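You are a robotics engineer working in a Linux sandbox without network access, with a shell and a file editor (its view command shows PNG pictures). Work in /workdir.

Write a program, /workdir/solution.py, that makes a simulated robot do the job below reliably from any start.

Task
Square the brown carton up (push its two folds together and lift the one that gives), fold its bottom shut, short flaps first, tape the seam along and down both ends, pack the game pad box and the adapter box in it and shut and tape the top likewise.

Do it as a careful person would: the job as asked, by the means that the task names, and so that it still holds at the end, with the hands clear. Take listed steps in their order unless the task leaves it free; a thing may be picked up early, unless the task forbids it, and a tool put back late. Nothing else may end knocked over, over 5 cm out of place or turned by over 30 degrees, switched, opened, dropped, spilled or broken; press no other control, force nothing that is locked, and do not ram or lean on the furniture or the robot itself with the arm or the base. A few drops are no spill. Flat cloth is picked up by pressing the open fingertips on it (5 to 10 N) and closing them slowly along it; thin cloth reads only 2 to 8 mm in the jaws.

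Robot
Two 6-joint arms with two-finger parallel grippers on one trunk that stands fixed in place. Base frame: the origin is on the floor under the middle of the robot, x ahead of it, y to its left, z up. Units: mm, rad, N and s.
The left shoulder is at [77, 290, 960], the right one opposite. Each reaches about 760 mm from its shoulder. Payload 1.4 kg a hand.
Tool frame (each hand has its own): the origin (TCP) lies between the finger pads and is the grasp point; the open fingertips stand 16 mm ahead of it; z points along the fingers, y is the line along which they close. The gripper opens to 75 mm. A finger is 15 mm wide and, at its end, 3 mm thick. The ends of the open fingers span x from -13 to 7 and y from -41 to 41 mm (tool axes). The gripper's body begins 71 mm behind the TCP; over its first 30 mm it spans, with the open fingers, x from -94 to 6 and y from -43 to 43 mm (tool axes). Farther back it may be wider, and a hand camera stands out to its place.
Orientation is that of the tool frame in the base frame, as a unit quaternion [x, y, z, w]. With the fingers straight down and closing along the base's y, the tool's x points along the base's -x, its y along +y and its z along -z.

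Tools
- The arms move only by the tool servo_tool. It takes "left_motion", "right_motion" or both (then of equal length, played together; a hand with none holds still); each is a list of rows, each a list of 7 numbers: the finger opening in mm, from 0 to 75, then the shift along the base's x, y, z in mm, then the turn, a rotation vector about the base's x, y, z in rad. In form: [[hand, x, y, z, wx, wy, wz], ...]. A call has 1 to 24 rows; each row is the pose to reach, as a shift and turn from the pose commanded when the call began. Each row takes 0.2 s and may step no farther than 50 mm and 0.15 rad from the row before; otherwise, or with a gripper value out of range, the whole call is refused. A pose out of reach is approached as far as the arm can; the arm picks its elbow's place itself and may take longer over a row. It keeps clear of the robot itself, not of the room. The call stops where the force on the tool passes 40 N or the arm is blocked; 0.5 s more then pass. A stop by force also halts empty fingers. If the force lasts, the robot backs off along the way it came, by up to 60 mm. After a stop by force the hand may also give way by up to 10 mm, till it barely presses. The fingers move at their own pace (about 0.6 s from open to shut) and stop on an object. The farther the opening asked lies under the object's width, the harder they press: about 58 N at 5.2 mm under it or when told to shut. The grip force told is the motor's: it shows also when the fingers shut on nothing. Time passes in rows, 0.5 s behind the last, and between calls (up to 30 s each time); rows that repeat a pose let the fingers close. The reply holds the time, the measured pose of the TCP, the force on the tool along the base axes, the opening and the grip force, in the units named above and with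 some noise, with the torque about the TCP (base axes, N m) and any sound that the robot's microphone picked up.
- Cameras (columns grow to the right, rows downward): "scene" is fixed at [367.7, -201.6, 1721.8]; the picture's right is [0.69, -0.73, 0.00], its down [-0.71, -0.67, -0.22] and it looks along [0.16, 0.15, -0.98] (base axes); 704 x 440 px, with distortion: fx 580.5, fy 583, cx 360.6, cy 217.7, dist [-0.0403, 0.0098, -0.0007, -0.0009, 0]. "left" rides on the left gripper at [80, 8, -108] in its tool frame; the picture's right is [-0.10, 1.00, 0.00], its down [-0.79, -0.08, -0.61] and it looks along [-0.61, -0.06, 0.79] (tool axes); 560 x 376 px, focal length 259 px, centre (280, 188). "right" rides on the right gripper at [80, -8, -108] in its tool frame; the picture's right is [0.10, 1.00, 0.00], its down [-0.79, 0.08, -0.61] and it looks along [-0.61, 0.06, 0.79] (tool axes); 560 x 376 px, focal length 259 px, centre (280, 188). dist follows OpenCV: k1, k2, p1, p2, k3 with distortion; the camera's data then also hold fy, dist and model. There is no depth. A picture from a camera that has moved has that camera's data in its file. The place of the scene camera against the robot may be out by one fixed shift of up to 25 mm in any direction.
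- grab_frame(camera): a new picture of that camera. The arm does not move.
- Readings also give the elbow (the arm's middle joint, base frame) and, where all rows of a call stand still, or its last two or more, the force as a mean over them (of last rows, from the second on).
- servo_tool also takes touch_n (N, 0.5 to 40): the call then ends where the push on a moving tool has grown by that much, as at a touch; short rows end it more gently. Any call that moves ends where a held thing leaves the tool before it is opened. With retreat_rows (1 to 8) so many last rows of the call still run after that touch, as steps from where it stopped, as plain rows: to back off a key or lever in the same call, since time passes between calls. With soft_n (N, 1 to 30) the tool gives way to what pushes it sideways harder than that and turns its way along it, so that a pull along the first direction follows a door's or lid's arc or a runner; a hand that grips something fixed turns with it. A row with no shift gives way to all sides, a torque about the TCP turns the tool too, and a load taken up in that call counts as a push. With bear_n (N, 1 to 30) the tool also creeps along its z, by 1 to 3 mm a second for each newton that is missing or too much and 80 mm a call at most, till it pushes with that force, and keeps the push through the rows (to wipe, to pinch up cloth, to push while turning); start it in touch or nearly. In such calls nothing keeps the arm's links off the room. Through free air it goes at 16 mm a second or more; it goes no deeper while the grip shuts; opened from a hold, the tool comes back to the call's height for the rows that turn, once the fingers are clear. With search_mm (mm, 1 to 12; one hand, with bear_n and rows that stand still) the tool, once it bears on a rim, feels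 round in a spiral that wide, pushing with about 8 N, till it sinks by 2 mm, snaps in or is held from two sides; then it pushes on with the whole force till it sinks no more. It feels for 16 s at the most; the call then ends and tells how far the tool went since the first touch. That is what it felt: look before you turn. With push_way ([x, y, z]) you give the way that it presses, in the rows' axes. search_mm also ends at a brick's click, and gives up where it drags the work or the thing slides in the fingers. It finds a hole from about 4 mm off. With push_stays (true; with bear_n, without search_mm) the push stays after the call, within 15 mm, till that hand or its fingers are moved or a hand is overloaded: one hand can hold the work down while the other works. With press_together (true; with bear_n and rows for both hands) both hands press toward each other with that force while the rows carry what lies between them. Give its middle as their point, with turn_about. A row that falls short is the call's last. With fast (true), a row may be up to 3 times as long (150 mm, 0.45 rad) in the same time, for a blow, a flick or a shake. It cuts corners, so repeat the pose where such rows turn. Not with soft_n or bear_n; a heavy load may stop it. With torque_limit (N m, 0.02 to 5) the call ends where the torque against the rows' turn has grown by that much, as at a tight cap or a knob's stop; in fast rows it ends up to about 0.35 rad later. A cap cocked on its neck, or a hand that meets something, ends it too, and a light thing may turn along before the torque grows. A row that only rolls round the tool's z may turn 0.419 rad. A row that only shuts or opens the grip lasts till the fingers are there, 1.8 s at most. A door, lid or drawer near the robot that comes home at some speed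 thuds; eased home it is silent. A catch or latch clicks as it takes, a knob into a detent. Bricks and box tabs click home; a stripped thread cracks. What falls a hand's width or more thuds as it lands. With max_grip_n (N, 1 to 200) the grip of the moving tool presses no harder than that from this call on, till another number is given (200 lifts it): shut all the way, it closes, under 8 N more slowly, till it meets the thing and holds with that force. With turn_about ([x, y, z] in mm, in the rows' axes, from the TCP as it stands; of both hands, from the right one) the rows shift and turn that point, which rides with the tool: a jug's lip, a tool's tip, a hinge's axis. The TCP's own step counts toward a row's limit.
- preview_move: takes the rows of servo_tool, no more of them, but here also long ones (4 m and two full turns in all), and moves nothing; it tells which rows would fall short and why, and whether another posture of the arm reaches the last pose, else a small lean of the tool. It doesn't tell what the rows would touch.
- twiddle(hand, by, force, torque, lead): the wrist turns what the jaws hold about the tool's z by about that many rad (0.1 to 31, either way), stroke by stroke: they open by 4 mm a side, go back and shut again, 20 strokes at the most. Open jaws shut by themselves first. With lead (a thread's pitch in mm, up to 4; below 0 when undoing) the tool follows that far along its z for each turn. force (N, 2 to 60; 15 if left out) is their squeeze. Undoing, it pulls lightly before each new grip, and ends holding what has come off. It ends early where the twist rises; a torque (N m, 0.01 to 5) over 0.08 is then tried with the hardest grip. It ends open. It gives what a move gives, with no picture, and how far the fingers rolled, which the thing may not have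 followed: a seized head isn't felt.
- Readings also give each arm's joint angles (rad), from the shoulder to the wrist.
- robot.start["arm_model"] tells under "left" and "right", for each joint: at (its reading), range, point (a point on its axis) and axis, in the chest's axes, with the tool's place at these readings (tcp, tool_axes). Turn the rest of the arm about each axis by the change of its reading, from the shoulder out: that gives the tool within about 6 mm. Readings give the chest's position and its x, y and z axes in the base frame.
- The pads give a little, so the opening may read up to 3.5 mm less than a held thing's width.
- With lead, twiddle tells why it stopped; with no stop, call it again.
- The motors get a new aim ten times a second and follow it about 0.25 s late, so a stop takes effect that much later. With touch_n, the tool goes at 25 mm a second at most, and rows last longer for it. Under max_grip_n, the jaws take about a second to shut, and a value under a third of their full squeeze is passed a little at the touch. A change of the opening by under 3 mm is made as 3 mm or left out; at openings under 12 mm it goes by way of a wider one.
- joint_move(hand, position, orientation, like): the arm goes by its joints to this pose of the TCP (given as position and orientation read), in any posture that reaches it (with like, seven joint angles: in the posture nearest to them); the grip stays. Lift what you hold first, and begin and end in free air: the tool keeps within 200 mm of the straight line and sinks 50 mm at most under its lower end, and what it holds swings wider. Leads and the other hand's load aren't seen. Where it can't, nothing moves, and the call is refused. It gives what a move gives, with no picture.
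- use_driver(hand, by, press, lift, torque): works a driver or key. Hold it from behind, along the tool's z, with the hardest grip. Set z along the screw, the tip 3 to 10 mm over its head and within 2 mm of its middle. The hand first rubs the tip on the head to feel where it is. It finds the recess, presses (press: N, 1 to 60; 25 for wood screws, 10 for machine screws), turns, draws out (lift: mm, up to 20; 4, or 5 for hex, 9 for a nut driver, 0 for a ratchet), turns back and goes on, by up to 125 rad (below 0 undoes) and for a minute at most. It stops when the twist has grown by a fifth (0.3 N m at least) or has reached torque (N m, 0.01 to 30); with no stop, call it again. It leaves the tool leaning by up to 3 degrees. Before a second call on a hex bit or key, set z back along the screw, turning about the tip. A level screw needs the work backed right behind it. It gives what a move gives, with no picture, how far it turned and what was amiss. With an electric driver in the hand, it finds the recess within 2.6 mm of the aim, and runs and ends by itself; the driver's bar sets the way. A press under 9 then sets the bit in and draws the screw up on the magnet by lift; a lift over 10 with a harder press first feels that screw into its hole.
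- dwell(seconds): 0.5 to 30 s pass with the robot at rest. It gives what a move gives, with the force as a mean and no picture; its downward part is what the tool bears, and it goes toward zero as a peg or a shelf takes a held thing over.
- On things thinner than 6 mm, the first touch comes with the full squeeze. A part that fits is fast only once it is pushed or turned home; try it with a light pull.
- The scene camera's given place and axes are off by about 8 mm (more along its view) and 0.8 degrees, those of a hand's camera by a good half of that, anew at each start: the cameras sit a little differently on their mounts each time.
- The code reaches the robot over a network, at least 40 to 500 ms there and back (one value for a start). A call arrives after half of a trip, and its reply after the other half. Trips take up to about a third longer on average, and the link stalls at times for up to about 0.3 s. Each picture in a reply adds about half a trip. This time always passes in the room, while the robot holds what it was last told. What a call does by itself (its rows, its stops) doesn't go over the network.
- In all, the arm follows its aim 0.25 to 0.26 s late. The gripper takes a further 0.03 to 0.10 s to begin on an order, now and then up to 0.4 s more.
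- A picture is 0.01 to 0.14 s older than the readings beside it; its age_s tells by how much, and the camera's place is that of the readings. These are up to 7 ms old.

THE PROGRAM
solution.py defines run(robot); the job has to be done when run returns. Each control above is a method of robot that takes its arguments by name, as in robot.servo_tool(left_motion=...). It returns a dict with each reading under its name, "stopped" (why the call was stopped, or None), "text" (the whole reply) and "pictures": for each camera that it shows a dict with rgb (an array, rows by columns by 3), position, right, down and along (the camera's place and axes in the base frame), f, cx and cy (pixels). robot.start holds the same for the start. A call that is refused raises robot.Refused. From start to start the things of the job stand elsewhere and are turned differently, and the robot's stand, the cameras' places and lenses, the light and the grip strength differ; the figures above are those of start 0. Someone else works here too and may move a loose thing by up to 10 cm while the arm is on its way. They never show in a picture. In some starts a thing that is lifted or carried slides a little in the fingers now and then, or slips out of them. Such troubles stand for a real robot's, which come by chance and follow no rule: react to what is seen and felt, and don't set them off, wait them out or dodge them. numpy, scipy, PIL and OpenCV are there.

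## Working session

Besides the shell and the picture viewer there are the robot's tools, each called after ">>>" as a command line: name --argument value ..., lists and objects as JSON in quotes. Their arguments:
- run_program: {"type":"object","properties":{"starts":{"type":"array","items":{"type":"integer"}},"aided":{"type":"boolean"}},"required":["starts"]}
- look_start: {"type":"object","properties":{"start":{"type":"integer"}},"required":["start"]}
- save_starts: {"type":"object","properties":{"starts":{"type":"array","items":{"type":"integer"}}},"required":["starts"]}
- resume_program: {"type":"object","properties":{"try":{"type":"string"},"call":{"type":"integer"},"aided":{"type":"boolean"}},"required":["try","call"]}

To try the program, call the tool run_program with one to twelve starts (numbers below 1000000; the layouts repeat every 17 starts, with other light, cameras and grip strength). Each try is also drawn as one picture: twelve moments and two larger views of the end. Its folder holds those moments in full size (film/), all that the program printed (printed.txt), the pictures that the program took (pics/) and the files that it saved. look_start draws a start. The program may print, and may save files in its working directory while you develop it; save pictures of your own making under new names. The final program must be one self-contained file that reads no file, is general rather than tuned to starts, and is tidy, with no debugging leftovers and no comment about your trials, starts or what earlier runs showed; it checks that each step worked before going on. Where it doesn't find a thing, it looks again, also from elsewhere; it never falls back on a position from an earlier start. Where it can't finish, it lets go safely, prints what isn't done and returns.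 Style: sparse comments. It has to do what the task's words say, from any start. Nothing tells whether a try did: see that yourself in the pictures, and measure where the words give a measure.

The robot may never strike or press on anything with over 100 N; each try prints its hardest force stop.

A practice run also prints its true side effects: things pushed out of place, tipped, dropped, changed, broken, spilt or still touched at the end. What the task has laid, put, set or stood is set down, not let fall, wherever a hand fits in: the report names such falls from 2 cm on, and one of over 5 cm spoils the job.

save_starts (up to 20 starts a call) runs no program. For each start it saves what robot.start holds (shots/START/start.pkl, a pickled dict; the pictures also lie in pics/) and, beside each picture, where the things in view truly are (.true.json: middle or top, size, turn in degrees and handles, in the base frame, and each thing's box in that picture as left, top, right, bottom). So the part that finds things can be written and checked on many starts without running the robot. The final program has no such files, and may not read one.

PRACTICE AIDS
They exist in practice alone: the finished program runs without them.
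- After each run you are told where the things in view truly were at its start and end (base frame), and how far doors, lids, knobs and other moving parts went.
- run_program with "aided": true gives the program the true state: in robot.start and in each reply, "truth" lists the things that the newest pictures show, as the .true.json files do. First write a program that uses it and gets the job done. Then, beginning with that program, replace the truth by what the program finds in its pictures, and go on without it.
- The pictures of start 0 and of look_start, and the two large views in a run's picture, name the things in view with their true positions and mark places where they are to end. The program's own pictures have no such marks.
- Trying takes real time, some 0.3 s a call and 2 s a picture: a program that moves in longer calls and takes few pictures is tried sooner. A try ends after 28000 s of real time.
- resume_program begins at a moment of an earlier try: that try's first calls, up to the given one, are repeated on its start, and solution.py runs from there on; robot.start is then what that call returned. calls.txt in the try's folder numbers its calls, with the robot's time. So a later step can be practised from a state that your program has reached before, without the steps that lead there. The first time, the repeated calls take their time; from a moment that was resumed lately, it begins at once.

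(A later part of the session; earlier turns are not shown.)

```bash
cd /workdir && ./fin && cat fin && wc -l prog/*.py
```

```text
unused arg merit views
unused arg parts shape
unused arg marks shape
unused arg parts shape
unused arg marks shape
unused arg merit shown
long 381 121 n = max(1, math.ceil(max(max(d / step, a / turn) for d, a in
long 422 125 q, motors = (np.array([angles(T) for T in poses]) for angles
long 436 122 noise = self.chance.normal(0, 1, (len(share), 6)) * vec(1, 1
long 439 121 length = np.r_[0, np.cumsum(np.linalg.norm(np.diff(stops, ax
long 462 122 self.play({h: evenly(links_for(h, way)[1], 42 * speed, 0.13 
long 649 122 return sample(np.where(self.bare, TABLE, GREY).astype(np.uin
long 729 121 """Fits at its last place and round it, or the best fit of a
long 735 122 fits.append((found[0].merit(views, found[1], found[3]) * (1.
long 783 125 self.maybe = [{"size": size, "label_up": up} for size, up in
long 839 121 (disc(36.5, 8.5, 36, 52.8, 53), [RED], [TAPE, CARD]), (disc(
long 940 123 middles, radii = arm_balls("right", joints_for("right", park
long 1094 129 plan[:] = self.easiest(product(thing.SPOTS, range(45, 136, 1
long 1095 140 cost=lambda x, pitch, side, tilt: (abs(pitch - 90) + 3 * abs
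long 1133 121 best = min(best, (cost(*option) + max(0.12 - ease, 0) + 5 * 
long 1142 130 self.carton.place, _ = search(views, self.carton.marks(self.
long 1225 125 best = min((vec(*p) for p in product(best_x + np.arange(-40,
long 1247 130 [(*spot, roll, lean) for spot in spots or [(85, ys[0])] for 
long 1384 129 plan[:] = job.easiest(product(max(job.edge + 130, 405) + vec
long 1385 121 way, carton, cost=lambda x, y, heading, twist: (heading + ab
long 1472 126 arms.go(step=6, **{h: [on_short_flap(C, h, min(angle, end[h]
long 1503 133 twist, = job.easiest([(t,) for t in range(-35, -9, 5)], lamb
long 1507 123 arms.go(step=5, turn=0.04, right=[loaded("right", tucking(an
long 1558 126 arms.go(step=8, **{flap.hand: flap.touch(min(angle + 11, 88)
long 1594 124 arms.go(step=10, left=[far.touch(70, 58, 5), far.touch(45, 5
long 1619 133 arms.go(step=7, rest=2, left=[straddling(C, *step) for step 
long 1639 121 return {"right": [shifted(lowered(place, 50), 30 * Z), *(low
long 1750 134 fits = [fit(model, np.r_[np.zeros(6), turn, 0, up], spread, 
long 1975 122 (900, 10, 0, 30, 32), (925, 10, 30, 22, 20), (932, 10, 60, 0
long 1999 123 share = max((job.look(camera).kinds(at(job.carton.mouth, flo
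long 2014 128 plan[:] = job.easiest(enumerate(box.grips()), lambda k, grip
long 2026 124 arms.go(step=10, rest=1, left=[inside(0, 0, 195, 20), inside
long 2029 121 require(arms.miss(left=inside(lane, 4, 0, lean)) < 15, f"the
2139 lines
#!/usr/bin/env python3
"""Builds final.py from prog/*.py without the log calls, and lists what is unused or too long."""
import ast,glob,re,sys,collections
src=''.join(open(f).read() for f in sorted(glob.glob('/workdir/prog/*.py')))
drop=set()
for n in ast.walk(ast.parse(src)):
    if isinstance(n,ast.Expr) and isinstance(n.value,ast.Call) and getattr(n.value.func,'id','')=='log':
        drop|=set(range(n.lineno,n.end_lineno+1))
out=''.join(l for i,l in enumerate(src.splitlines(True),1) if i not in drop)
tree=ast.parse(out); open('/workdir/final.py','w').write(out)
loads=collections.Counter()
for n in ast.walk(tree):
    if isinstance(n,ast.Name) and isinstance(n.ctx,ast.Load): loads[n.id]+=1
    if isinstance(n,ast.Attribute) and isinstance(n.ctx,ast.Load): loads[n.attr]+=1
for n in ast.walk(tree):
    if isinstance(n,(ast.FunctionDef,ast.ClassDef)) and not loads[n.name] and not n.name.startswith('__') and n.name!='run': print('unused def',n.name)
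    if isinstance(n,ast.Name) and isinstance(n.ctx,ast.Store) and not loads[n.id] and n.id!='_': print('unused name',n.id,n.lineno)
    if isinstance(n,ast.Attribute) and isinstance(n.ctx,ast.Store) and not loads[n.attr]: print('unused attr',n.attr,n.lineno)
    if isinstance(n,(ast.Import,ast.ImportFrom)):
        for a in n.names:
            if not loads[(a.asname or a.name)]: print('unused import',a.name)
    if isinstance(n,ast.FunctionDef):
        used={m.id for m in ast.walk(n) if isinstance(m,ast.Name) and isinstance(m.ctx,ast.Load)}
        for m in ast.walk(n):
            if isinstance(m,ast.Name) and isinstance(m.ctx,ast.Store) and m.id not in used and m.id!='_': print('unused local',n.name,m.id)
        for a in n.args.args+n.args.kwonlyargs:
            if a.arg not in used and a.arg!='self': print('unused arg',n.name,a.arg)
for i,l in enumerate(out.splitlines(),1):
    if len(l)>120: print('long',i,len(l),l.strip()[:60])
print(len(out.splitlines()),'lines')
   135 prog/1_geometry.py
   350 prog/2_arm.py
   165 prog/3_see.py
   273 prog/4_things.py
   272 prog/5_job.py
   269 prog/6_square.py
   174 prog/7_flaps.py
   312 prog/8_tape.py
   141 prog/9_pack.py
    74 prog/a_run.py
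  2165 total
```

```bash
cd /workdir && cat prog/1_geometry.py prog/2_arm.py
```

```text
"""Squares up a flat carton, shuts and tapes its bottom, packs two boxes in it, and shuts and tapes its top."""
import math
import re
from contextlib import suppress
from copy import copy
from functools import cache, partial
from itertools import product

import cv2
import numpy as np
from scipy.spatial.transform import Rotation

HANDS = ("left", "right")
SIDE = {"left": 1.0, "right": -1.0}
OTHER = {"left": "right", "right": "left"}
SHOULDER = {h: np.array([60, 300 * SIDE[h], 960]) for h in HANDS}
X, Y, Z = np.eye(3)
TABLE_Z = 740.0
rad = math.radians


class Failed(Exception):
    pass


def require(condition, trouble):
    if not condition:
        raise Failed(trouble)


# ---------------------------------------------------------------- geometry

def vec(*a):
    return np.array(a, float)


def unit(v):
    v = np.asarray(v, float)
    return v / np.linalg.norm(v)


def sin(degrees):
    return math.sin(rad(degrees))


def cos(degrees):
    return math.cos(rad(degrees))


def rot(v):
    return cv2.Rodrigues(np.asarray(v, float))[0]


def spin(axis, degrees):
    return rot(axis * rad(degrees))


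def rotvec(R):
    return Rotation.from_matrix(R).as_rotvec()


def pose(p=(0, 0, 0), R=np.eye(3)):
    T = np.eye(4)
    T[:3, :3], T[:3, 3] = R, p
    return T


def placed(x, y, yaw, z=TABLE_Z):
    return pose((x, y, z), spin(Z, yaw))


def inv(T):
    return pose(-T[:3, :3].T @ T[:3, 3], T[:3, :3].T)


def at(T, p):
    return np.asarray(p, float) @ T[:3, :3].T + T[:3, 3]


def shifted(T, d):
    return pose(T[:3, 3] + d, T[:3, :3])


def nudged(T, d):
    """T moved by three shifts and three turns in its own axes."""
    return T @ pose(d[:3], rot(d[3:]))


def aim(z, x):
    """Tool axes with the fingers along z and the camera's side toward x."""
    z = unit(z)
    x = unit(np.asarray(x, float) - z * np.dot(x, z))
    return np.c_[x, np.cross(z, x), z]


def pointing(heading, pitch):
    """Tool axes with the fingers pitched down along a heading and the camera under them."""
    d = vec(cos(heading), sin(heading), 0)
    return aim(d * cos(pitch) - Z * sin(pitch), -d * sin(pitch) - Z * cos(pitch))


def blend(A, B, t):
    w = rotvec(B[:3, :3] @ A[:3, :3].T)
    return pose(A[:3, 3] + t * (B[:3, 3] - A[:3, 3]), rot(w * t) @ A[:3, :3])


def gap(A, B):
    turn = np.clip((np.sum(A[:3, :3] * B[:3, :3]) - 1) / 2, -1, 1)
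    return np.linalg.norm(A[:3, 3] - B[:3, 3]), math.acos(turn)


def wrap(degrees, period=360):
    return (degrees + period / 2) % period - period / 2


CORNERS = np.array([(i, j, k) for i in (0, 1) for j in (0, 1) for k in (0, 1)], float)
EDGES = np.array([(a, b) for a in range(8) for b in range(a) if a ^ b in (1, 2, 4)])


def block(origin, *sides):
    return origin + CORNERS @ np.array(sides, float)


def span(low, high):
    return vec(*low) + CORNERS * (vec(*high) - vec(*low))


def distances(points, blocks):
    """The signed distance from each point to the nearest block."""
    sides = blocks[:, [4, 2, 1]] - blocks[:, :1]
    size = np.linalg.norm(sides, axis=2)
    axes = (sides / size[..., None]).reshape(-1, 3)
    middle = (axes * np.repeat(blocks.mean(1), 3, 0)).sum(1)
    d = abs(points @ axes.T - middle).reshape(*points.shape[:-1], -1, 3) - size / 2
    return (np.linalg.norm(np.maximum(d, 0), axis=-1) + np.minimum(d.max(-1), 0)).min(-1)


# ---------------------------------------------------------------- arm model

UPPER, FORE, FORE_BEND, WRIST, TOOL = 264.0, 252.3, 0.2401, 74.0, vec(43.8, 0, 166.4)
LOW = vec(-2.583, -1.536, 0.47, -1.536, 0.035, -2.059)
HIGH = vec(3.019, 2.059, 3.054, 1.536, 3.107, 2.059)
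GAIN = vec(80, 80, 80, 10, 10, 10)
FLEX = vec(0.002, 0.002, 0.002, 0.006, 0.01, 0.01)
GIVE = 1 / GAIN + FLEX
TIP = vec(-3, 0, 16)


def joints_for(hand, T):
    """The joint angles for a tool pose; beyond the arm's length the third goes on falling below its limit."""
    s, R = SIDE[hand], T[:3, :3]
    w = T[:3, 3] - R @ TOOL - SHOULDER[hand]
    yaw = math.atan2(w[1], w[0])
    out, side = vec(math.cos(yaw), math.sin(yaw), 0), vec(-math.sin(yaw), math.cos(yaw), 0)
    pitch = math.atan2(R[:, 2] @ out, R[2, 2]) % (2 * math.pi)
    swing = math.asin(min(max(R[:, 2] @ side, -1), 1))
    r, h = w @ out - 20 - WRIST * math.sin(pitch), w[2] - WRIST * math.cos(pitch)
    c = (r * r + h * h - UPPER ** 2 - FORE ** 2) / (2 * UPPER * FORE)
    bend = math.acos(max(c, -1)) if c < 0.99 else 0.1415 - 3 * (c - 0.99)
    q2 = math.atan2(r, h) - math.atan2(FORE * math.sin(bend), UPPER + FORE * math.cos(bend))
    q3 = bend + FORE_BEND
    x0 = out * math.cos(pitch) - Z * math.sin(pitch)
    roll = math.atan2(-x0 @ R[:, 1], x0 @ R[:, 0])
    return vec(-s * yaw, q2, q3, pitch - q2 - q3, math.pi / 2 + s * swing, -s * roll)


def links_for(hand, q):
    """Shoulder, elbow, wrist and wrist centre, and the tool's pose, for one set of joint angles or many."""
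    s = SIDE[hand]
    q = np.moveaxis(np.asarray(q, float), -1, 0)[..., None]
    out, side = X * np.cos(q[0]) - s * Y * np.sin(q[0]), s * X * np.sin(q[0]) + Y * np.cos(q[0])
    pitch, swing, roll = q[1] + q[2] + q[3], s * (q[4] - math.pi / 2), -s * q[5]
    points = [SHOULDER[hand] + 20 * out]
    for length, a in ((UPPER, q[1]), (FORE, q[1] + q[2] - FORE_BEND), (WRIST, pitch)):
        points.append(points[-1] + length * (out * np.sin(a) + Z * np.cos(a)))
    ahead, x = out * np.sin(pitch) + Z * np.cos(pitch), out * np.cos(pitch) - Z * np.sin(pitch)
    y, z = side * np.cos(swing) - ahead * np.sin(swing), ahead * np.cos(swing) + side * np.sin(swing)
    T = np.zeros(out.shape[:-1] + (4, 4))
    T[..., :3, :3] = np.stack([x * np.cos(roll) + y * np.sin(roll), y * np.cos(roll) - x * np.sin(roll), z], -1)
    T[..., :3, 3], T[..., 3, 3] = points[-1] + T[..., :3, :3] @ TOOL, 1
    return np.stack(points, -2), T


def jacobian(hand, q, point=(0, 0, 0)):
    """How a point of the tool shifts (m) and how the tool turns with each joint."""
    T = links_for(hand, q + 1e-5 * np.eye(7, 6))[1]
    p = T[:, :3, :3] @ vec(*point) + T[:, :3, 3]
    turn = T[:6, :3, :3] @ T[6, :3, :3].T
    return np.c_[(p[:6] - p[6]) / 1000, turn[:, [2, 0, 1], [1, 2, 0]]].T / 1e-5


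def sag(hand, q):
    """How far the arm's own weight bends it beyond its readings."""
    P, T = links_for(hand, q)
    out = vec(math.cos(q[0]), -SIDE[hand] * math.sin(q[0]), 0)
    reach = np.vstack([(P[:3] + P[1:]) / 2, at(T, (-35, 0, -105))]) @ out
    torque = [vec(12.2, 8.4, 4.5, 9.5)[j:] @ (reach[j:] - P[j] @ out) / 1000 for j in range(3)]
    wrist = -9.5 * jacobian(hand, q, (-35, 0, -105))[2, 4]
    return vec(0, *torque, wrist, 0) * vec(0, 0.0021, 0.0006, 0.006, 0.011, 0)


def loaded(hand, T, *loads, torque=(0, 0, 0)):
    """The command under which the soft arm rests at T while it exerts these forces at these points of the tool."""
    q = joints_for(hand, T)
    wrench = np.r_[0, 0, 0, torque] + sum(np.r_[f, np.cross(T[:3, :3] @ p / 1000, f)] for f, p in loads)
    return links_for(hand, q + GIVE * (wrench @ jacobian(hand, q)))[1]


def tip_at(p, R):
    return pose(p - R @ TIP, R)


def backed(T, distance):
    return T @ pose((0, 0, -distance))


def leaned(hand, T, degrees):
    """T turned about the fingertips so that the wrist comes nearer to the shoulder."""
    tip = at(T, TIP)
    return tip_at(tip, spin(unit(np.cross(tip - SHOULDER[hand], Z)), degrees) @ T[:3, :3])


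def hand_balls(hand, width):
    """Balls (x, y, z, radius) that wrap the hand, in the tool's axes."""
    balls = [(-3 - 26 * t, s * (width / 2 + 2 + 8 * t), 11 - 72 * t, 6 + 15 * t) for t in (0, 0.2, 0.45, 0.7, 1)
             for s in (-1, 1)]
    balls += [(x, y, -88, 19) for x in (-77, -44, -11) for y in (-27, 0, 27)]
    balls += [(-44, 0, -125, 38), (-44, 0, -166, 42), (18, 0, -128, 12), (50, 4 * SIDE[hand], -124, 12)]
    return np.array(balls + [(87, 8 * SIDE[hand], -117, 21)])


ALONG_ARM = np.array([np.interp(np.r_[0.3:2.81:0.125], range(4), row) for row in np.eye(4)]).T


def arm_balls(hand, q, on_tool):
    """The middles and radii of balls that wrap the whole arm."""
    P, T = links_for(hand, q)
    tool = on_tool[:, :3] @ np.swapaxes(T[..., :3, :3], -1, -2) + T[..., None, :3, 3]
    return np.concatenate([ALONG_ARM @ P, tool], -2), np.r_[np.full(len(ALONG_ARM), 42.0), on_tool[:, 3]]


class Arm:
    """One arm. `now` and `aim` are true poses; `errors` hold what its readings and its camera's place are off by."""
    USUAL = np.r_[np.radians([0, -1.7, 0.5, 0, 0, 0]), 0, 0, -4, np.zeros(6)]
    SPREAD = np.r_[np.radians([0.8, 0.7, 0.8, 3, 2, 3]), 12, 10, 6, 4, 4, 8, np.radians([0.5, 0.5, 0.5])]

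    def __init__(self, hand):
        self.hand, self.errors, self.grip, self.astray = hand, self.USUAL.copy(), 75.0, 0.0
        self.read = self.sent = self.width = None
        self.carry()

    def carry(self, thing=None):
        """Takes note of a load: its weight, its middle and balls that wrap it, in the tool's axes."""
        self.held, self.weight, self.middle, self.load = thing, 0.0, np.zeros(3), np.zeros((0, 4))
        if thing:
            T, balls = inv(thing.grip), thing.balls()
            self.weight, self.middle = thing.WEIGHT, at(T, thing.MIDDLE)
            self.load = np.c_[at(T, balls[:, :3]), balls[:, 3]]

    @property
    def holding(self):
        return self.held and abs(self.width - self.held.width) < 8

    def bearing(self, q):
        """The joint torques that hold the load up."""
        return self.weight * jacobian(self.hand, q, self.middle)[2] if self.weight else 0.0

    def posture(self, bent=True):
        q = joints_for(self.hand, self.read)
        return q + sag(self.hand, q) - bent * FLEX * self.torque()

    def torque(self):
        return (joints_for(self.hand, self.sent) - joints_for(self.hand, self.read)) * GAIN

    def true(self, q, errors=None):
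        errors = self.errors if errors is None else errors
        return shifted(links_for(self.hand, q + errors[:6])[1], errors[6:9])

    @property
    def now(self):
        return self.true(self.posture())

    @property
    def aim(self):
        q = joints_for(self.hand, self.sent)
        return self.true(q + sag(self.hand, q) - GIVE * self.bearing(q - GIVE * self.bearing(q)))

    @property
    def tip(self):
        return at(self.now, TIP)

    def motor_angles(self, T):
        q = joints_for(self.hand, shifted(T, -self.errors[6:9])) - self.errors[:6]
        return q - sag(self.hand, q) + GIVE * self.bearing(q)

    def margin(self, *poses):
        """The least room (rad) that any joint has left at these poses."""
        q = np.array([self.motor_angles(T) for T in poses])
        return min((q - LOW).min(), (HIGH - q).min())

    def command(self, T):
        return links_for(self.hand, np.clip(self.motor_angles(T), LOW + 0.01, HIGH - 0.01))[1]

    def row(self, T):
        return np.r_[self.grip, (T - self.sent)[:3, 3], rotvec(T[:3, :3] @ self.sent[:3, :3].T)].tolist()

    def exerted(self, point=TIP):
        """The force that the hand exerts at this point of the tool, judged by how far the joints lag."""
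        q, trust = joints_for(self.hand, self.now), vec(1, 1, 1, 4, 4, 4)
        lever = jacobian(self.hand, q, point)[:3].T
        return np.linalg.lstsq(lever * trust[:, None], (self.torque() - self.bearing(q)) * trust, rcond=None)[0]

    def balls(self, q, width=None):
        width = max(self.grip, self.width) if width is None else width
        return arm_balls(self.hand, q, np.vstack([hand_balls(self.hand, width), self.load]))


# ---------------------------------------------------------------- motion

BODY = np.array([span((-400, -450, 797), (162, 450, 860)), span((-400, -100, 0), (-10, 100, 1700)),
                 span((10, -350, 800), (110, -250, 990)), span((10, 250, 800), (110, 350, 990))])


class Arms:
    def __init__(self, robot):
        self.robot, self.heard, self.chance = robot, [], np.random.default_rng(0)
        self.left, self.right = Arm("left"), Arm("right")
        self.take(robot.start)
        self.let_be()

    def __getitem__(self, hand):
        return getattr(self, hand)

    def let_be(self):
        for h in HANDS:
            self[h].sent = self[h].read

    def take(self, reply):
        for line in reply.get("text", "").split("\n"):
            if line.startswith("heard:"):
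                self.heard += line[6:].replace(",", " ").split()
        for h in HANDS:
            if h + "_position" in reply:
                self[h].read = pose(reply[h + "_position"], Rotation.from_quat(reply[h + "_orientation"]).as_matrix())
                self[h].width = reply[h + "_grip_width"]
        return reply

    def wait(self, seconds):
        self.take(self.robot.dwell(seconds=seconds))

    def play(self, tracks, grip=None, **options):
        """Runs through lists of poses, one a row."""
        for h, track in tracks.items():
            require(self[h].margin(*track) > -0.12, f"the {h} hand does not reach that far")
        for h, width in (grip or {}).items():
            self[h].grip = width
        n = max(map(len, tracks.values()))
        tracks = {h: [self[h].command(T) for T in t + t[-1:] * (n - len(t))] for h, t in tracks.items()}
        tracks = split_long_rows({h: [self[h].sent] + t for h, t in tracks.items()})
        while any(tracks.values()):
            rows = {h + "_motion": [self[h].row(T) for T in track[:24]] for h, track in tracks.items()}
            reply = self.take(self.robot.servo_tool(**rows, **options))
            if reply["stopped"]:
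                self.let_be()
                raise Failed(f"the move was stopped ({reply['stopped']})")
            short = re.findall(r"(left|right) hand out of reach.*?row (\d+)(?:.*?short by ([\d.]+) mm)?", reply["text"])
            done = min([24] + [int(row) for _, row, _ in short])
            for h, track in tracks.items():
                self[h].sent, tracks[h] = track[:done][-1], track[done:]
            for h, _, distance in short:
                self[h].astray += max(float(distance or 99), 3)
                require(self[h].astray < 15, f"the {h} hand has fallen short of its goal")

    def go(self, step=15.0, turn=0.08, rest=0, grip=None, options=None, **ways):
        """Moves each hand straight through its poses; the hands keep in step."""
        ways = {h: [self[h].aim] + (w if isinstance(w, list) else [w]) for h, w in ways.items()}
        legs = max(map(len, ways.values()))
        ways = {h: w + w[-1:] * (legs - len(w)) for h, w in ways.items()}
        tracks = {h: [] for h in ways}
        for k in range(1, legs):
            n = max(1, math.ceil(max(max(d / step, a / turn) for d, a in (gap(*w[k - 1:k + 1]) for w in ways.values()))))
            for h, w in ways.items():
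                tracks[h] += [blend(w[k - 1], w[k], (i + 1) / n) for i in range(n)]
        self.play({h: t + t[-1:] * rest for h, t in tracks.items()}, grip, **(options or {}))

    def fingers(self, rest=3, options=None, **widths):
        self.play({h: [self[h].aim] * rest for h in widths}, widths, **(options or {}))

    def miss(self, **goals):
        return max(np.linalg.norm(self[h].tip - at(T, TIP)) for h, T in goals.items())

    def settle(self, **goals):
        """Takes up what the joints' friction leaves between the hands and their goals."""
        for _ in range(3):
            if self.miss(**goals) < 2:
                break
            rest = {h: joints_for(h, T) - joints_for(h, self[h].now) for h, T in goals.items()}
            self.play({h: [links_for(h, joints_for(h, self[h].aim) + np.clip(0.9 * d, -0.04, 0.04))[1]] * 2
                       for h, d in rest.items()})

    def recentre(self, hand):
        """Finds out in free air what pose the robot holds as commanded; after a stop it may not be the one read."""
        arm, q, lags = self[hand], joints_for(hand, self[hand].aim), []
        for way in (0.04, -0.04):
            self.play({hand: [links_for(hand, q + way)[1]] * 2 + [links_for(hand, q)[1]] * 2})
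            lags.append((arm.torque() - arm.bearing(q)) / GAIN)
        arm.sent, arm.astray = links_for(hand, joints_for(hand, arm.sent) - np.mean(lags, 0))[1], 0.0
        log('   recentre', hand, (arm.aim - links_for(hand, q)[1])[:3, 3], (arm.now - arm.aim)[:3, 3])

    def room(self, hand, q, blocks, width=None):
        """For each posture, how far the arm stays from these blocks and how near it may come to the other arm."""
        middles, radii = self[hand].balls(q, width)
        other = self[OTHER[hand]]
        far, sizes = other.balls(joints_for(other.hand, other.now))
        apart = np.linalg.norm(middles[..., None, :] - far, axis=-1) - sizes - radii[:, None]
        body = distances(middles[..., 12:, :], BODY) - radii[12:]
        own = np.linalg.norm(middles[..., 21:, None, :] - middles[..., None, :5, :], axis=-1).min(-1) - radii[21:] - 32
        return np.stack([(distances(middles, blocks) - radii).min(-1), apart.min((-1, -2)) - 30,
                         np.minimum(body.min(-1), own.min(-1)) - 12], -1)

    def ease(self, hand, poses, blocks, width):
        """What the joints have left (rad) at these poses, or less where the arm comes near the blocks or the body."""
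        q, motors = (np.array([angles(T) for T in poses]) for angles in (partial(joints_for, hand), self[hand].motor_angles))
        room = min(self.room(hand, q, blocks, width)[:, 0].min(), self.room(hand, motors, BODY, width)[:, 2].min())
        return min((motors - LOW).min(), (HIGH - motors).min(), room / 150)

    def route(self, hand, goal, blocks, width):
        """A way through joint space that keeps clear of the blocks and of the robot, or None."""
        a, b = joints_for(hand, self[hand].aim), joints_for(hand, goal)
        ends = self.room(hand, np.array([a, b]), blocks, width)
        low, high = np.minimum(np.minimum(a, b), LOW + 0.12), np.maximum(np.maximum(a, b), HIGH - 0.12)
        best, shortest = None, np.inf
        for attempt in range(900):
            if best is not None and (attempt == 1 or attempt > 250):
                break
            share = np.sort(self.chance.uniform(0, 1, (min(attempt, 1 + attempt % 3), 1)), 0)
            noise = self.chance.normal(0, 1, (len(share), 6)) * vec(1, 1, 1, 1.5, 1.5, 1) * self.chance.uniform(0.03, 0.5)
            stops = np.vstack([a, np.clip(a + share * (b - a) + noise - vec(0, 1, 0, 0, 0, 0) * abs(noise[:, 1:2]),
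                                          low, high), b])
            length = np.r_[0, np.cumsum(np.linalg.norm(np.diff(stops, axis=0) * (500, 500, 400, 280, 200, 110), axis=1))]
            if length[-1] >= shortest:
                continue
            along = np.linspace(0, length[-1], int(length[-1] / 18) + 3)
            q = np.array([np.interp(along, length, column) for column in stops.T]).T
            gain = 0.15 if attempt < 300 else 0.04
            need = np.minimum(np.minimum(ends[0] + gain * along[:, None], ends[1] + gain * along[::-1, None]) - 1, 25)
            if (all((self.room(hand, q[k::4], blocks, width) >= need[k::4]).all() for k in (1, 0, 2, 3)[:len(q)])
                    and self[hand].margin(*links_for(hand, q)[1]) > -0.1):
                best, shortest = q, length[-1]
        return best

    def travel(self, blocks, grip=None, speed=1.0, **goals):
        """Brings the hands to their goals through free air, one after the other."""
        waiting, grip = list(goals), grip or {}
        for _ in range(4 * len(goals)):
            h = waiting.pop(0)
            width = max(self[h].width, grip.get(h, 0))
            way = self.route(h, goals[h], blocks, width)
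            try:
                if way is None:
                    waiting.append(h)
                else:
                    self.play({h: evenly(links_for(h, way)[1], 42 * speed, 0.13 * speed)}, {h: grip.get(h, self[h].grip)})
            except self.robot.Refused:
                waiting.append(h)
            if not waiting:
                return
        raise Failed(f"no free way for the {waiting[0]} hand")


def evenly(poses, step, turn):
    """Rows of even length along a list of poses."""
    along = np.cumsum([0] + [max(d / step, a / turn, 1e-6) for d, a in map(gap, poses, poses[1:])])
    places = np.interp(np.linspace(0, along[-1], math.ceil(along[-1]) + 1)[1:], along, range(len(poses)))
    return [blend(poses[int(t)], poses[min(int(t) + 1, len(poses) - 1)], t % 1) for t in places]


def split_long_rows(tracks):
    """The rows after the first of each track, with rows put in where a step is longer than the robot takes."""
    rows = {h: [] for h in tracks}
    for k in range(1, max(map(len, tracks.values()))):
        n = max(1, math.ceil(max(max(d / 48, a / 0.145) for d, a in (gap(*t[k - 1:k + 1]) for t in tracks.values()))))
        for h, t in tracks.items():
            rows[h] += [blend(t[k - 1], t[k], (i + 1) / n) for i in range(n)]
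    return rows
```

```bash
cd /workdir && cat prog/3_see.py prog/4_things.py
```

```text
# ---------------------------------------------------------------- pictures

GREY, TABLE, CARD, BLUE, GREEN, TAPE, RED, UNSEEN = range(8)
TINTS = np.array([(0, -0.03), (-0.43, -0.2), (0.2, -0.35), (-0.55, 0.5), (-0.74, -0.46), (0.4, -0.8), (0.85, -0.05)],
                 np.float32)


def tints(rgb):
    """Log red and log blue over green, freed of the camera's colour cast, and the green itself."""
    logs = np.log(cv2.GaussianBlur(rgb.astype(np.float32), (0, 0), 0.7) + 4)
    tint = logs[..., [0, 2]] - logs[..., [1]]
    good = (rgb.max(2) < 245) & (rgb.max(2) > 25)
    count = np.histogram2d(*tint[good].T, 200, [[-1, 1], [-1, 1]])[0]
    count = np.log1p(cv2.GaussianBlur(count, (0, 0), 2.5))
    score = 0
    for kind, weight in ((GREY, 1), (TABLE, 1), (CARD, 0.7)):
        i, j = np.round(TINTS[kind] * 100).astype(int) + 65
        score = score + weight * count[i:i + 71, j:j + 71]
    cast = (np.array(np.unravel_index(score.argmax(), score.shape)) - 35) / 100
    return tint - cast.astype(np.float32), np.exp(logs[..., 1])


class View:
    """A picture with its camera's place: `told` as the robot gives it, `T` as it truly is."""

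    def __init__(self, camera, picture):
        self.camera = camera
        axes = np.c_[picture["right"], picture["down"], picture["along"]]
        self.told = self.T = pose(picture["position"], Rotation.from_matrix(axes).as_matrix())
        self.f = vec(picture["f"], picture.get("fy", picture["f"]))
        self.centre = vec(picture["cx"], picture["cy"]) - 0.5
        self.dist = np.array(picture.get("dist", np.zeros(5)), float)
        self.tint, self.light = tints(picture["rgb"])
        self.kind = ((self.tint[:, :, None] - TINTS) ** 2).sum(-1).argmin(-1).astype(np.uint8)

    def project(self, points, T=None):
        T = self.T if T is None else T
        p = (np.asarray(points, float) - T[:3, 3]) @ T[:3, :3]
        x, y = np.moveaxis(np.clip(p[..., :2] / np.maximum(p[..., 2:], 1), -30, 30), -1, 0)
        k1, k2, p1, p2, k3 = self.dist
        r = np.minimum(x * x + y * y, 1)
        s = 1 + r * (k1 + r * (k2 + r * k3))
        return np.stack([x * s + 2 * p1 * x * y + p2 * (r + 2 * x * x),
                         y * s + p1 * (r + 2 * y * y) + 2 * p2 * x * y], -1) * self.f + self.centre

    def kinds(self, points):
        """The kind of colour in which each point of a two-dimensional array shows."""
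        return sample(self.kind, self.project(points), UNSEEN)

    def cover(self, blocks, T=None):
        mask = np.zeros(self.kind.shape, np.uint8)
        for corners in self.project(blocks, T):
            cv2.fillConvexPoly(mask, cv2.convexHull(np.round(corners * 16).astype(np.int32)), 1, shift=4)
        return mask


def sample(image, pixels, outside=0, smooth=False):
    p = np.asarray(pixels, np.float32)
    return cv2.remap(image, p[..., 0], p[..., 1], cv2.INTER_LINEAR if smooth else cv2.INTER_NEAREST,
                     borderMode=cv2.BORDER_CONSTANT, borderValue=outside)


def between(blocks, corner, t):
    points = blocks.reshape(-1, 3)
    return points[corner[:, 0]] * (1 - t[:, None]) + points[corner[:, 1]] * t[:, None]


def outline(view, T, blocks, inside, outside, reach, spacing=5.0):
    """Pairs points on the blocks' outline with the nearest place where the inside colours meet the outside ones."""
    pixels = view.project(blocks, T)
    ends = pixels[:, EDGES].reshape(-1, 2, 2)
    count = (np.minimum(np.linalg.norm(ends[:, 1] - ends[:, 0], axis=1), 1500) // spacing).astype(int)
    edge = np.repeat(np.arange(len(ends)), count)
    if not len(edge):
        return None
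    t = np.concatenate([(np.arange(n) + 0.5) / n for n in count if n])
    corner = (edge // len(EDGES) * 8)[:, None] + EDGES[edge % len(EDGES)]
    p = view.project(between(blocks, corner, t), T)
    normal = (ends[edge, 1] - ends[edge, 0])[:, ::-1] * (1, -1)
    normal /= np.linalg.norm(normal, axis=1, keepdims=True)
    normal *= np.sign(((p - pixels.mean(1)[edge // len(EDGES)]) * normal).sum(1) + 1e-6)[:, None]
    free = sample(view.cover(blocks, T), p[:, None] + vec(1.3, 4, 8)[:, None] * normal[:, None], 1).max(1) == 0
    if not free.any():
        return None
    corner, t, p, normal = corner[free], t[free], p[free], normal[free]
    steps = np.arange(-reach - 4, reach + 4.1, 0.5)
    line = p[:, None] + steps[:, None] * normal[:, None]
    kind, tint = sample(view.kind, line, UNSEEN), sample(view.tint, line, smooth=True)
    n = len(steps) - 17
    inner, outer = np.isin(kind, inside), np.isin(kind, outside)
    light = sample(view.light, line, 1, smooth=True)[..., None]
    colour = light * np.exp(tint)
    way = tint[:, 14:14 + n] - tint[:, 3:3 + n]
    middle = np.log((colour[:, 14:14 + n] + colour[:, 3:3 + n]) / (light[:, 14:14 + n] + light[:, 3:3 + n]))
    before, after = (((tint[:, k:k + n] - middle) * way).sum(-1) for k in (8, 9))
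    hit = (before < 0) & (after >= 0) & inner[:, 3:3 + n] & outer[:, 14:14 + n]
    found = hit.any(1)
    i = np.where(hit, abs(steps[8:8 + n]), 1e9).argmin(1)[found]
    a, b = before[found, i], after[found, i]
    seen = p[found] + (steps[i + 8] + 0.5 * a / (a - b))[:, None] * normal[found]
    return corner[found], t[found], normal[found], seen


def fit(model, guess, spread, reaches=(14, 7, 3, 2)):
    """Fits the numbers that model() turns into (view, camera pose, blocks, inside, outside) items. Returns them,
    their uncertainty and each item's count of matching outline points."""
    guess, spread = np.array(guess, float), np.array(spread, float)
    u = np.zeros(len(guess))
    for reach in reaches:
        pairs = [outline(*item, reach) for item in model(guess + u * spread)]

        def misses(u):
            return [((view.project(between(blocks, *pair[:2]), T) - pair[3]) * pair[2]).sum(1) if pair else np.zeros(0)
                    for (view, T, blocks, _, _), pair in zip(model(guess + u * spread), pairs)]

        for _ in range(2):
            r = np.concatenate(misses(u))
            J = np.array([np.concatenate(misses(u + d)) - r for d in 1e-3 * np.eye(len(u))]).T / 1e-3
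            weight = 0.2 / (1 + (r / max(0.25 * reach, 0.8)) ** 2)
            H = J.T * weight @ J + np.eye(len(u))
            u = u - np.linalg.solve(H, J.T @ (weight * r) + u)
    unsure = np.sqrt(np.diag(np.linalg.inv(H))) * spread
    return guess + u * spread, unsure, np.array([(abs(r) < 1.6).sum() for r in misses(u)])


def search(views, marks, guess, reach, steps):
    """The (x, y, yaw) on a grid round the guess at which the marks show their colours best, and how well."""
    xs, ys, yaws = (g + np.arange(-(r // s), r // s + 1) * s for g, r, s in zip(guess, reach, steps))
    spots, each = np.array([(x, y, 0) for x in xs for y in ys]), np.arange(len(marks))
    best = -np.inf, None, None
    for yaw in yaws:
        points = spots[:, None] + at(placed(0, 0, yaw), marks[:, :3])
        worth = np.array([marks[each, 3 + view.kinds(points)].mean(1) for view in views])
        away = np.linalg.norm((np.c_[spots[:, :2], [yaw] * len(spots)] - guess) / np.maximum(reach, 1), axis=1)
        score = worth.mean(0) - 0.02 * away
        k = score.argmax()
        best = max(best, (score[k], worth[:, k].max(), (*spots[k, :2], yaw)))
    return np.array(best[2]), best[1]


def marks_on(blocks, count, *colours):
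    """Points on the blocks, each with what it is worth to see it in each kind of colour."""
    chosen = np.array(blocks)[np.arange(count) % len(blocks)]
    share = 0.5 + 0.47 * np.sin(np.random.default_rng(0).uniform(-1.6, 1.6, (count, 1, 3)))
    worth = np.full(8, -0.4)
    worth[[TABLE, GREY, UNSEEN]] = -1, 0, 0
    worth[list(colours)] = 1
    return np.c_[chosen[:, 0] + (share @ (chosen[:, [4, 2, 1]] - chosen[:, :1]))[:, 0], np.tile(worth, (count, 1))]


class TableMap:
    """Where the table's top has been seen, in cells of 4 mm."""
    XS, YS = np.arange(60, 1100, 4.0), np.arange(-860, 640, 4.0)

    def __init__(self, views):
        cells = np.stack(np.meshgrid(self.XS, self.YS, TABLE_Z), -1)[:, :, 0]
        self.bare = sum((view.kinds(cells) == TABLE).astype(int) for view in views) >= 2
        xs, ys = self.XS[self.bare.sum(0) > 60], self.YS[self.bare.sum(1) > 45]
        require(len(xs) and len(ys), "the table is not to be seen")
        self.near, self.right, self.left = xs[0], ys[0], ys[-1]

    def kinds(self, points):
        return sample(np.where(self.bare, TABLE, GREY).astype(np.uint8), (points[..., :2] - (self.XS[0], self.YS[0])) / 4)


# ---------------------------------------------------------------- things

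def disc(x, y, radius, low, high, count=10):
    half = radius * math.tan(math.pi / 2 / count)
    return np.array([at(placed(x, y, 180 * k / count, 0), span((-radius, -half, low), (radius, half, high)))
                     for k in range(count)])


class Thing:
    """Stands at `place` (x, y, yaw); `shape` holds further numbers of its looks, known to within `doubt`. After a
    move whose outcome is open, `maybe` lists the states that it may be in."""
    shape = doubt = np.zeros(0)
    UNSURE, SHOWN, STRAY, LOST = (2, 2, 3), 0.25, 0.33, (220, 220, 180)
    WEIGHT, MIDDLE = 0.0, np.zeros(3)
    grip = home = glimpse = None

    def __init__(self, name, place):
        self.name, self.place, self.on_table, self.maybe = name, vec(*place), True, []

    @property
    def T(self):
        return placed(*self.place)

    def blocks(self):
        return at(self.T, self.hull())

    def hold(self, x, pitch, side, tilt=0):
        """The tool's pose on it at x; side 1 has the camera toward -x, and the fingers point toward +x and down."""
        R = aim((cos(pitch), 0, -sin(pitch)), -side * vec(sin(pitch), 0, cos(pitch)))
        return pose(self.core(x), spin(X, tilt) @ R)

    def moved(self, place):
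        return np.linalg.norm(np.r_[(self.place - place)[:2], 2 * wrap(self.place[2] - place[2])])

    def taken(self, grip):
        self.on_table, self.grip = False, grip
        self.home = self.place if self.home is None else self.home

    def fell(self, x, y):
        self.on_table, self.place, self.maybe = True, vec(x, y, self.place[2]), [{}]

    def colours(self, views):
        """The share of its marks that show their colour in the best view, and of those that show the bare table."""
        marks = self.marks(self.shape)
        points = at(self.T, marks[None, :, :3])
        worth = np.array([marks[np.arange(len(marks)), 3 + view.kinds(points)[0]] for view in views])
        return (worth > 0).mean(1).max(), (worth == -1).sum() / max((worth != 0).sum(), 1)

    def fitted(self, views, place):
        """A copy of it as it best fits the views near this place, its count of matches, its uncertainty and how well
        its colours show."""
        def model(p):
            return [(view, view.T, at(placed(*p[:3]), blocks), inside, outside)
                    for blocks, inside, outside in self.parts(p[3:]) for view in views]

        p, unsure, matches = fit(model, np.r_[place, self.shape], np.r_[12, 12, 6, self.doubt])
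        other = copy(self)
        other.place, other.shape, other.maybe = p[:3], p[3:], []
        shown, bare = other.colours(views)
        log('   locate', self.name, [v.camera for v in views], p, 'shown', shown, 'bare', bare, 'unsure', unsure[:3], matches.sum())
        return other, matches.sum() * (shown > self.SHOWN and bare < self.STRAY), unsure[:3], shown - bare

    def searched(self, views, reach):
        place, _ = search(views, self.marks(self.shape), self.place, reach, (10, 10, 6))
        return self.fitted(views, search(views, self.marks(self.shape), place, (8, 8, 6), (4, 4, 2))[0])

    def refitted(self, views):
        """A fit at its last place or, where the table shows through that, a clearly better one close by."""
        first = self.fitted(views, self.place)
        if first[0].colours(views)[1] < 0.07:
            return first
        second = self.searched(views, (20, 20, 36))
        return second if second[1] >= 20 and second[3] > first[3] + 0.1 else first

    def merit(self, views, matches, shown):
        return (matches + 5) * shown

    def guesses(self, views, reach):
        """Fits at its last place and round it, or the best fit of any state that it may be in; the first is expected."""
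        fits = []
        for changes in self.maybe:
            state = copy(self)
            vars(state).update(changes)
            for found in (state.fitted(views, state.place), state.searched(views, self.LOST)):
                fits.append((found[0].merit(views, found[1], found[3]) * (1.2 if changes is self.maybe[0] else 1), found))
        if fits:
            yield max(fits, key=lambda f: f[0])[1]
        else:
            yield self.refitted(views)
            yield self.searched(views, reach)

    def adopt(self, other, matches, unsure, shown):
        sure = matches >= 20 and (unsure < self.UNSURE).all() and (shown > 0.45 or not self.maybe)
        if sure:
            vars(self).update(vars(other))
        return sure

    def locate(self, views, reach):
        for other, matches, unsure, shown in self.guesses(views, reach):
            self.glimpse = other.place if matches >= 20 or shown > 0.45 else None
            if self.adopt(other, matches, unsure, shown):
                return True
        return False

    def still_there(self, views):
        """Whether it shows at or near its last place; a poor view does to confirm that."""
        other, matches, unsure, shown = self.refitted(views)
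        return self.adopt(other, matches, unsure, shown) or matches >= 15 and self.moved(other.place) < 10


class Box(Thing):
    LOST, SQUEEZE, HAND, SPOTS = (260, 260, 90), 15, "left", (0, -25, 25)
    label_up = True

    def __init__(self, name, place, size, colour):
        super().__init__(name, place)
        self.size, self.colour = vec(*size), colour

    @property
    def width(self):
        return self.size[1]

    def core(self, x):
        return x, 0, self.size[2] - 4

    def grips(self):
        shift = 14 + self.size[0] / 11
        return [self.hold(-side * shift, 90 - side * lean, side) for lean in (0, 6) for side in (1, -1)]

    def fell(self, x, y):
        super().fell(x, y)
        flat = np.sort(self.size)[::-1]
        self.maybe = [{"size": size, "label_up": up} for size, up in ((flat, True), (flat, False), (flat[[0, 2, 1]], False))]

    def top(self, low, high):
        return span((*low, 1), (*high, 1.005)) * self.size

    def hull(self):
        return span((-0.5, -0.5, 0), (0.5, 0.5, 1))[None] * self.size

    def balls(self):
        return np.array([(k * (self.size[0] / 2 - 28), 0, 24, 36) for k in (-1, 0, 1)])

    def parts(self, shape):
        if not self.label_up:
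            return [(self.hull(), [self.colour, GREY], [TABLE, CARD])]
        return [(self.hull(), [self.colour], [TABLE, CARD]),
                (self.top((-0.4, -0.41), (0.4, 0.41))[None], [GREY], [self.colour, TABLE])]

    def marks(self, shape):
        ends = [self.top((0.42 * s, -0.5), (0.49 * s, 0.5)) for s in (-1, 1)]
        middle = marks_on([self.top((-0.37, -0.36), (0.37, 0.36))], 20, GREY if self.label_up else self.colour)
        return np.vstack([marks_on(ends, 30, self.colour), middle])


class Gun(Thing):
    """The tape gun on its side: x runs from the handle to the head, and the roller lays tape toward -y. Upside down
    it is its own mirror image, with its side plate on top."""
    ROLLER, MIDDLE, WEIGHT, SQUEEZE = vec(140, -50.5, 29), vec(8, -8, 29), 4.6, 200
    LOST, HAND, SPOTS = (260, 260, 180), "right", (-90, -110, -130, 137)
    HANDLE = span((-152, -29.5, 15), (-26, -6.5, 43))[None]
    width, upside_down = 23, False

    def core(self, x):
        return self.as_it_lies(vec(x, -18 if x < 0 else -47, 23))

    def as_it_lies(self, points):
        return points * (1, -1, 1) if self.upside_down else points

    def grips(self):
        return [self.hold(-64 - 6 * side - 20 * self.upside_down, pitch, side)
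                for pitch in (90, 80, 70, 60, 105) for side in (1, -1)]

    def fell(self, x, y):
        super().fell(x, y)
        self.maybe = [{"upside_down": False}, {"upside_down": True}]

    def hull(self):
        return self.as_it_lies(np.concatenate([[span((-153, -30, 0), (0, -6, 46)), span((70, -63, 0), (153, -10, 56))],
                                               disc(36.5, 8.5, 54, 0, 58, 4)]))

    def balls(self):
        balls = np.array([(-135, -18, 29, 22), (-95, -18, 29, 22), (36.5, 8.5, 29, 58), (100, -30, 29, 36),
                          (135, -45, 14, 21), (135, -45, 44, 21)])
        return np.c_[self.as_it_lies(balls[:, :3]), balls[:, 3]]

    def parts(self, shape):
        parts = [(self.HANDLE, [RED], [TABLE]), (disc(36.5, 8.5, 53.5, 5, 53), [TAPE, CARD], [TABLE]),
                 (disc(36.5, 8.5, 36, 52.8, 53), [RED], [TAPE, CARD]), (disc(139, -51, 11.5, 5, 53, 4), [GREY], [TABLE])]
        return [(self.as_it_lies(blocks), *colours) for blocks, *colours in parts]

    def marks(self, shape):
        ring = [at(placed(36.5, 8.5, yaw, 0), span((39, -6, 52), (51, 6, 53))) for yaw in range(0, 360, 20)]
        if self.upside_down:
            marks = [([span((-152, -29.5, 15), (-55, -6.5, 43))], 28, RED), (ring[1:9], 24, TAPE),
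                     ([span((-35, -28, 53), (100, -10, 54))], 10)]
        else:
            marks = [(self.HANDLE, 24, RED), (disc(36.5, 8.5, 32, 52, 53), 20, RED), (ring, 18, TAPE)]
        return np.vstack([marks_on(self.as_it_lies(np.array(blocks)), *more) for blocks, *more in marks])


class Leaflet(Thing):
    """The standing card behind the work, about the middle of its front edge."""

    def hull(self):
        return np.array([block(vec(0, -210, 0), vec(96, 0, 265), 420 * Y, vec(150, 0, -54))])

    def marks(self):
        before = [span((-20, -205, 0), (-2, 205, 0))] + [span((0, 213 * s, 0), (25, 235 * s, 0)) for s in (-1, 1)]
        return np.vstack([marks_on(before[:1] * 3 + before, 60, TABLE),
                          marks_on([span((2, -205, 0), (20, 205, 0)), span((2, -205, 0), (150, 205, 0))], 60, GREY)])


def carton_panels(square=90.0, up=(0, 0, 0, 0), down=0):
    """Walls and flaps about the tube's middle; the upper flaps' angles in the order -x, -y, +x, +y."""
    c, s = 80 * cos(square), 80 * sin(square)
    folds = [vec(-s, 110 + c, 0), vec(-s, c - 110, 0), vec(s, -110 - c, 0), vec(s, 110 - c, 0)]
    panels = []
    for k in range(4):
        a, b, half = folds[k], folds[(k + 1) % 4], (51, 47)[k % 2]
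        e = unit(b - a)
        n, over = vec(e[1], -e[0], 0), 3 * (k % 2) * e
        panels.append(block(a - over - half * Z, b - a + 2 * over, 3 * n, 2 * half * Z))
        for end, angle in ((Z, up[k]), (-Z, down)):
            face = n * cos(angle) + end * sin(angle)
            panels.append(block(a + 3 * e + 1.5 * (n - face) + half * end, b - a - 6 * e, 3 * face,
                                80 * (end * cos(angle) - n * sin(angle))))
    return np.array(panels)


LYING, ON_LEGS, UPRIGHT = range(3)
NEAR, RIGHT, FAR, LEFT = 1, 2, 3, 4


class Carton(Thing):
    """Its shape is the angle of its walls and those of the four upper flaps. Lying, it is placed by the middle of
    the wall that it lies on, and the tube runs along x; standing, its seam runs along y."""
    UNSURE, SHOWN, STRAY, LOST = (3.5, 4.5, 2), 0.12, 0.1, (180, 180, 48)
    taped = False

    def __init__(self, place):
        super().__init__("carton", place)
        self.stance, self.shape, self.doubt = LYING, vec(2, 0, 0, 0, 0), vec(0.1, 0.1, 0.1, 0.1, 0.1)

    def panels(self, shape):
        if self.stance == LYING:
            return at(pose((0, -80 * cos(shape[0]), 3 + 80 * sin(shape[0])), np.c_[Z, Y, -X]), carton_panels(shape[0]))
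        return carton_panels(shape[0], shape[1:], 90 * (self.stance == UPRIGHT)) + (self.height - 47) * Z

    @property
    def height(self):
        return 99.5 if self.stance == UPRIGHT else 178.0

    @property
    def mouth(self):
        """The middle of the mouth, level with the creases of the short flaps."""
        return placed(*self.place, TABLE_Z + self.height)

    def hull(self):
        return self.panels(self.shape)

    def parts(self, shape):
        return [(self.panels(shape), [CARD, TAPE], [TABLE])]

    def marks(self, shape):
        return marks_on(self.panels(shape), 200, CARD, TAPE)

    def merit(self, views, matches, shown):
        """The more card and the less table its outline takes in, the better."""
        counts = sum(np.bincount(view.kind[view.cover(self.blocks()) > 0], minlength=8) for view in views)
        return np.cbrt(matches) * (counts[CARD] + counts[TAPE] - 3 * counts[TABLE])
```

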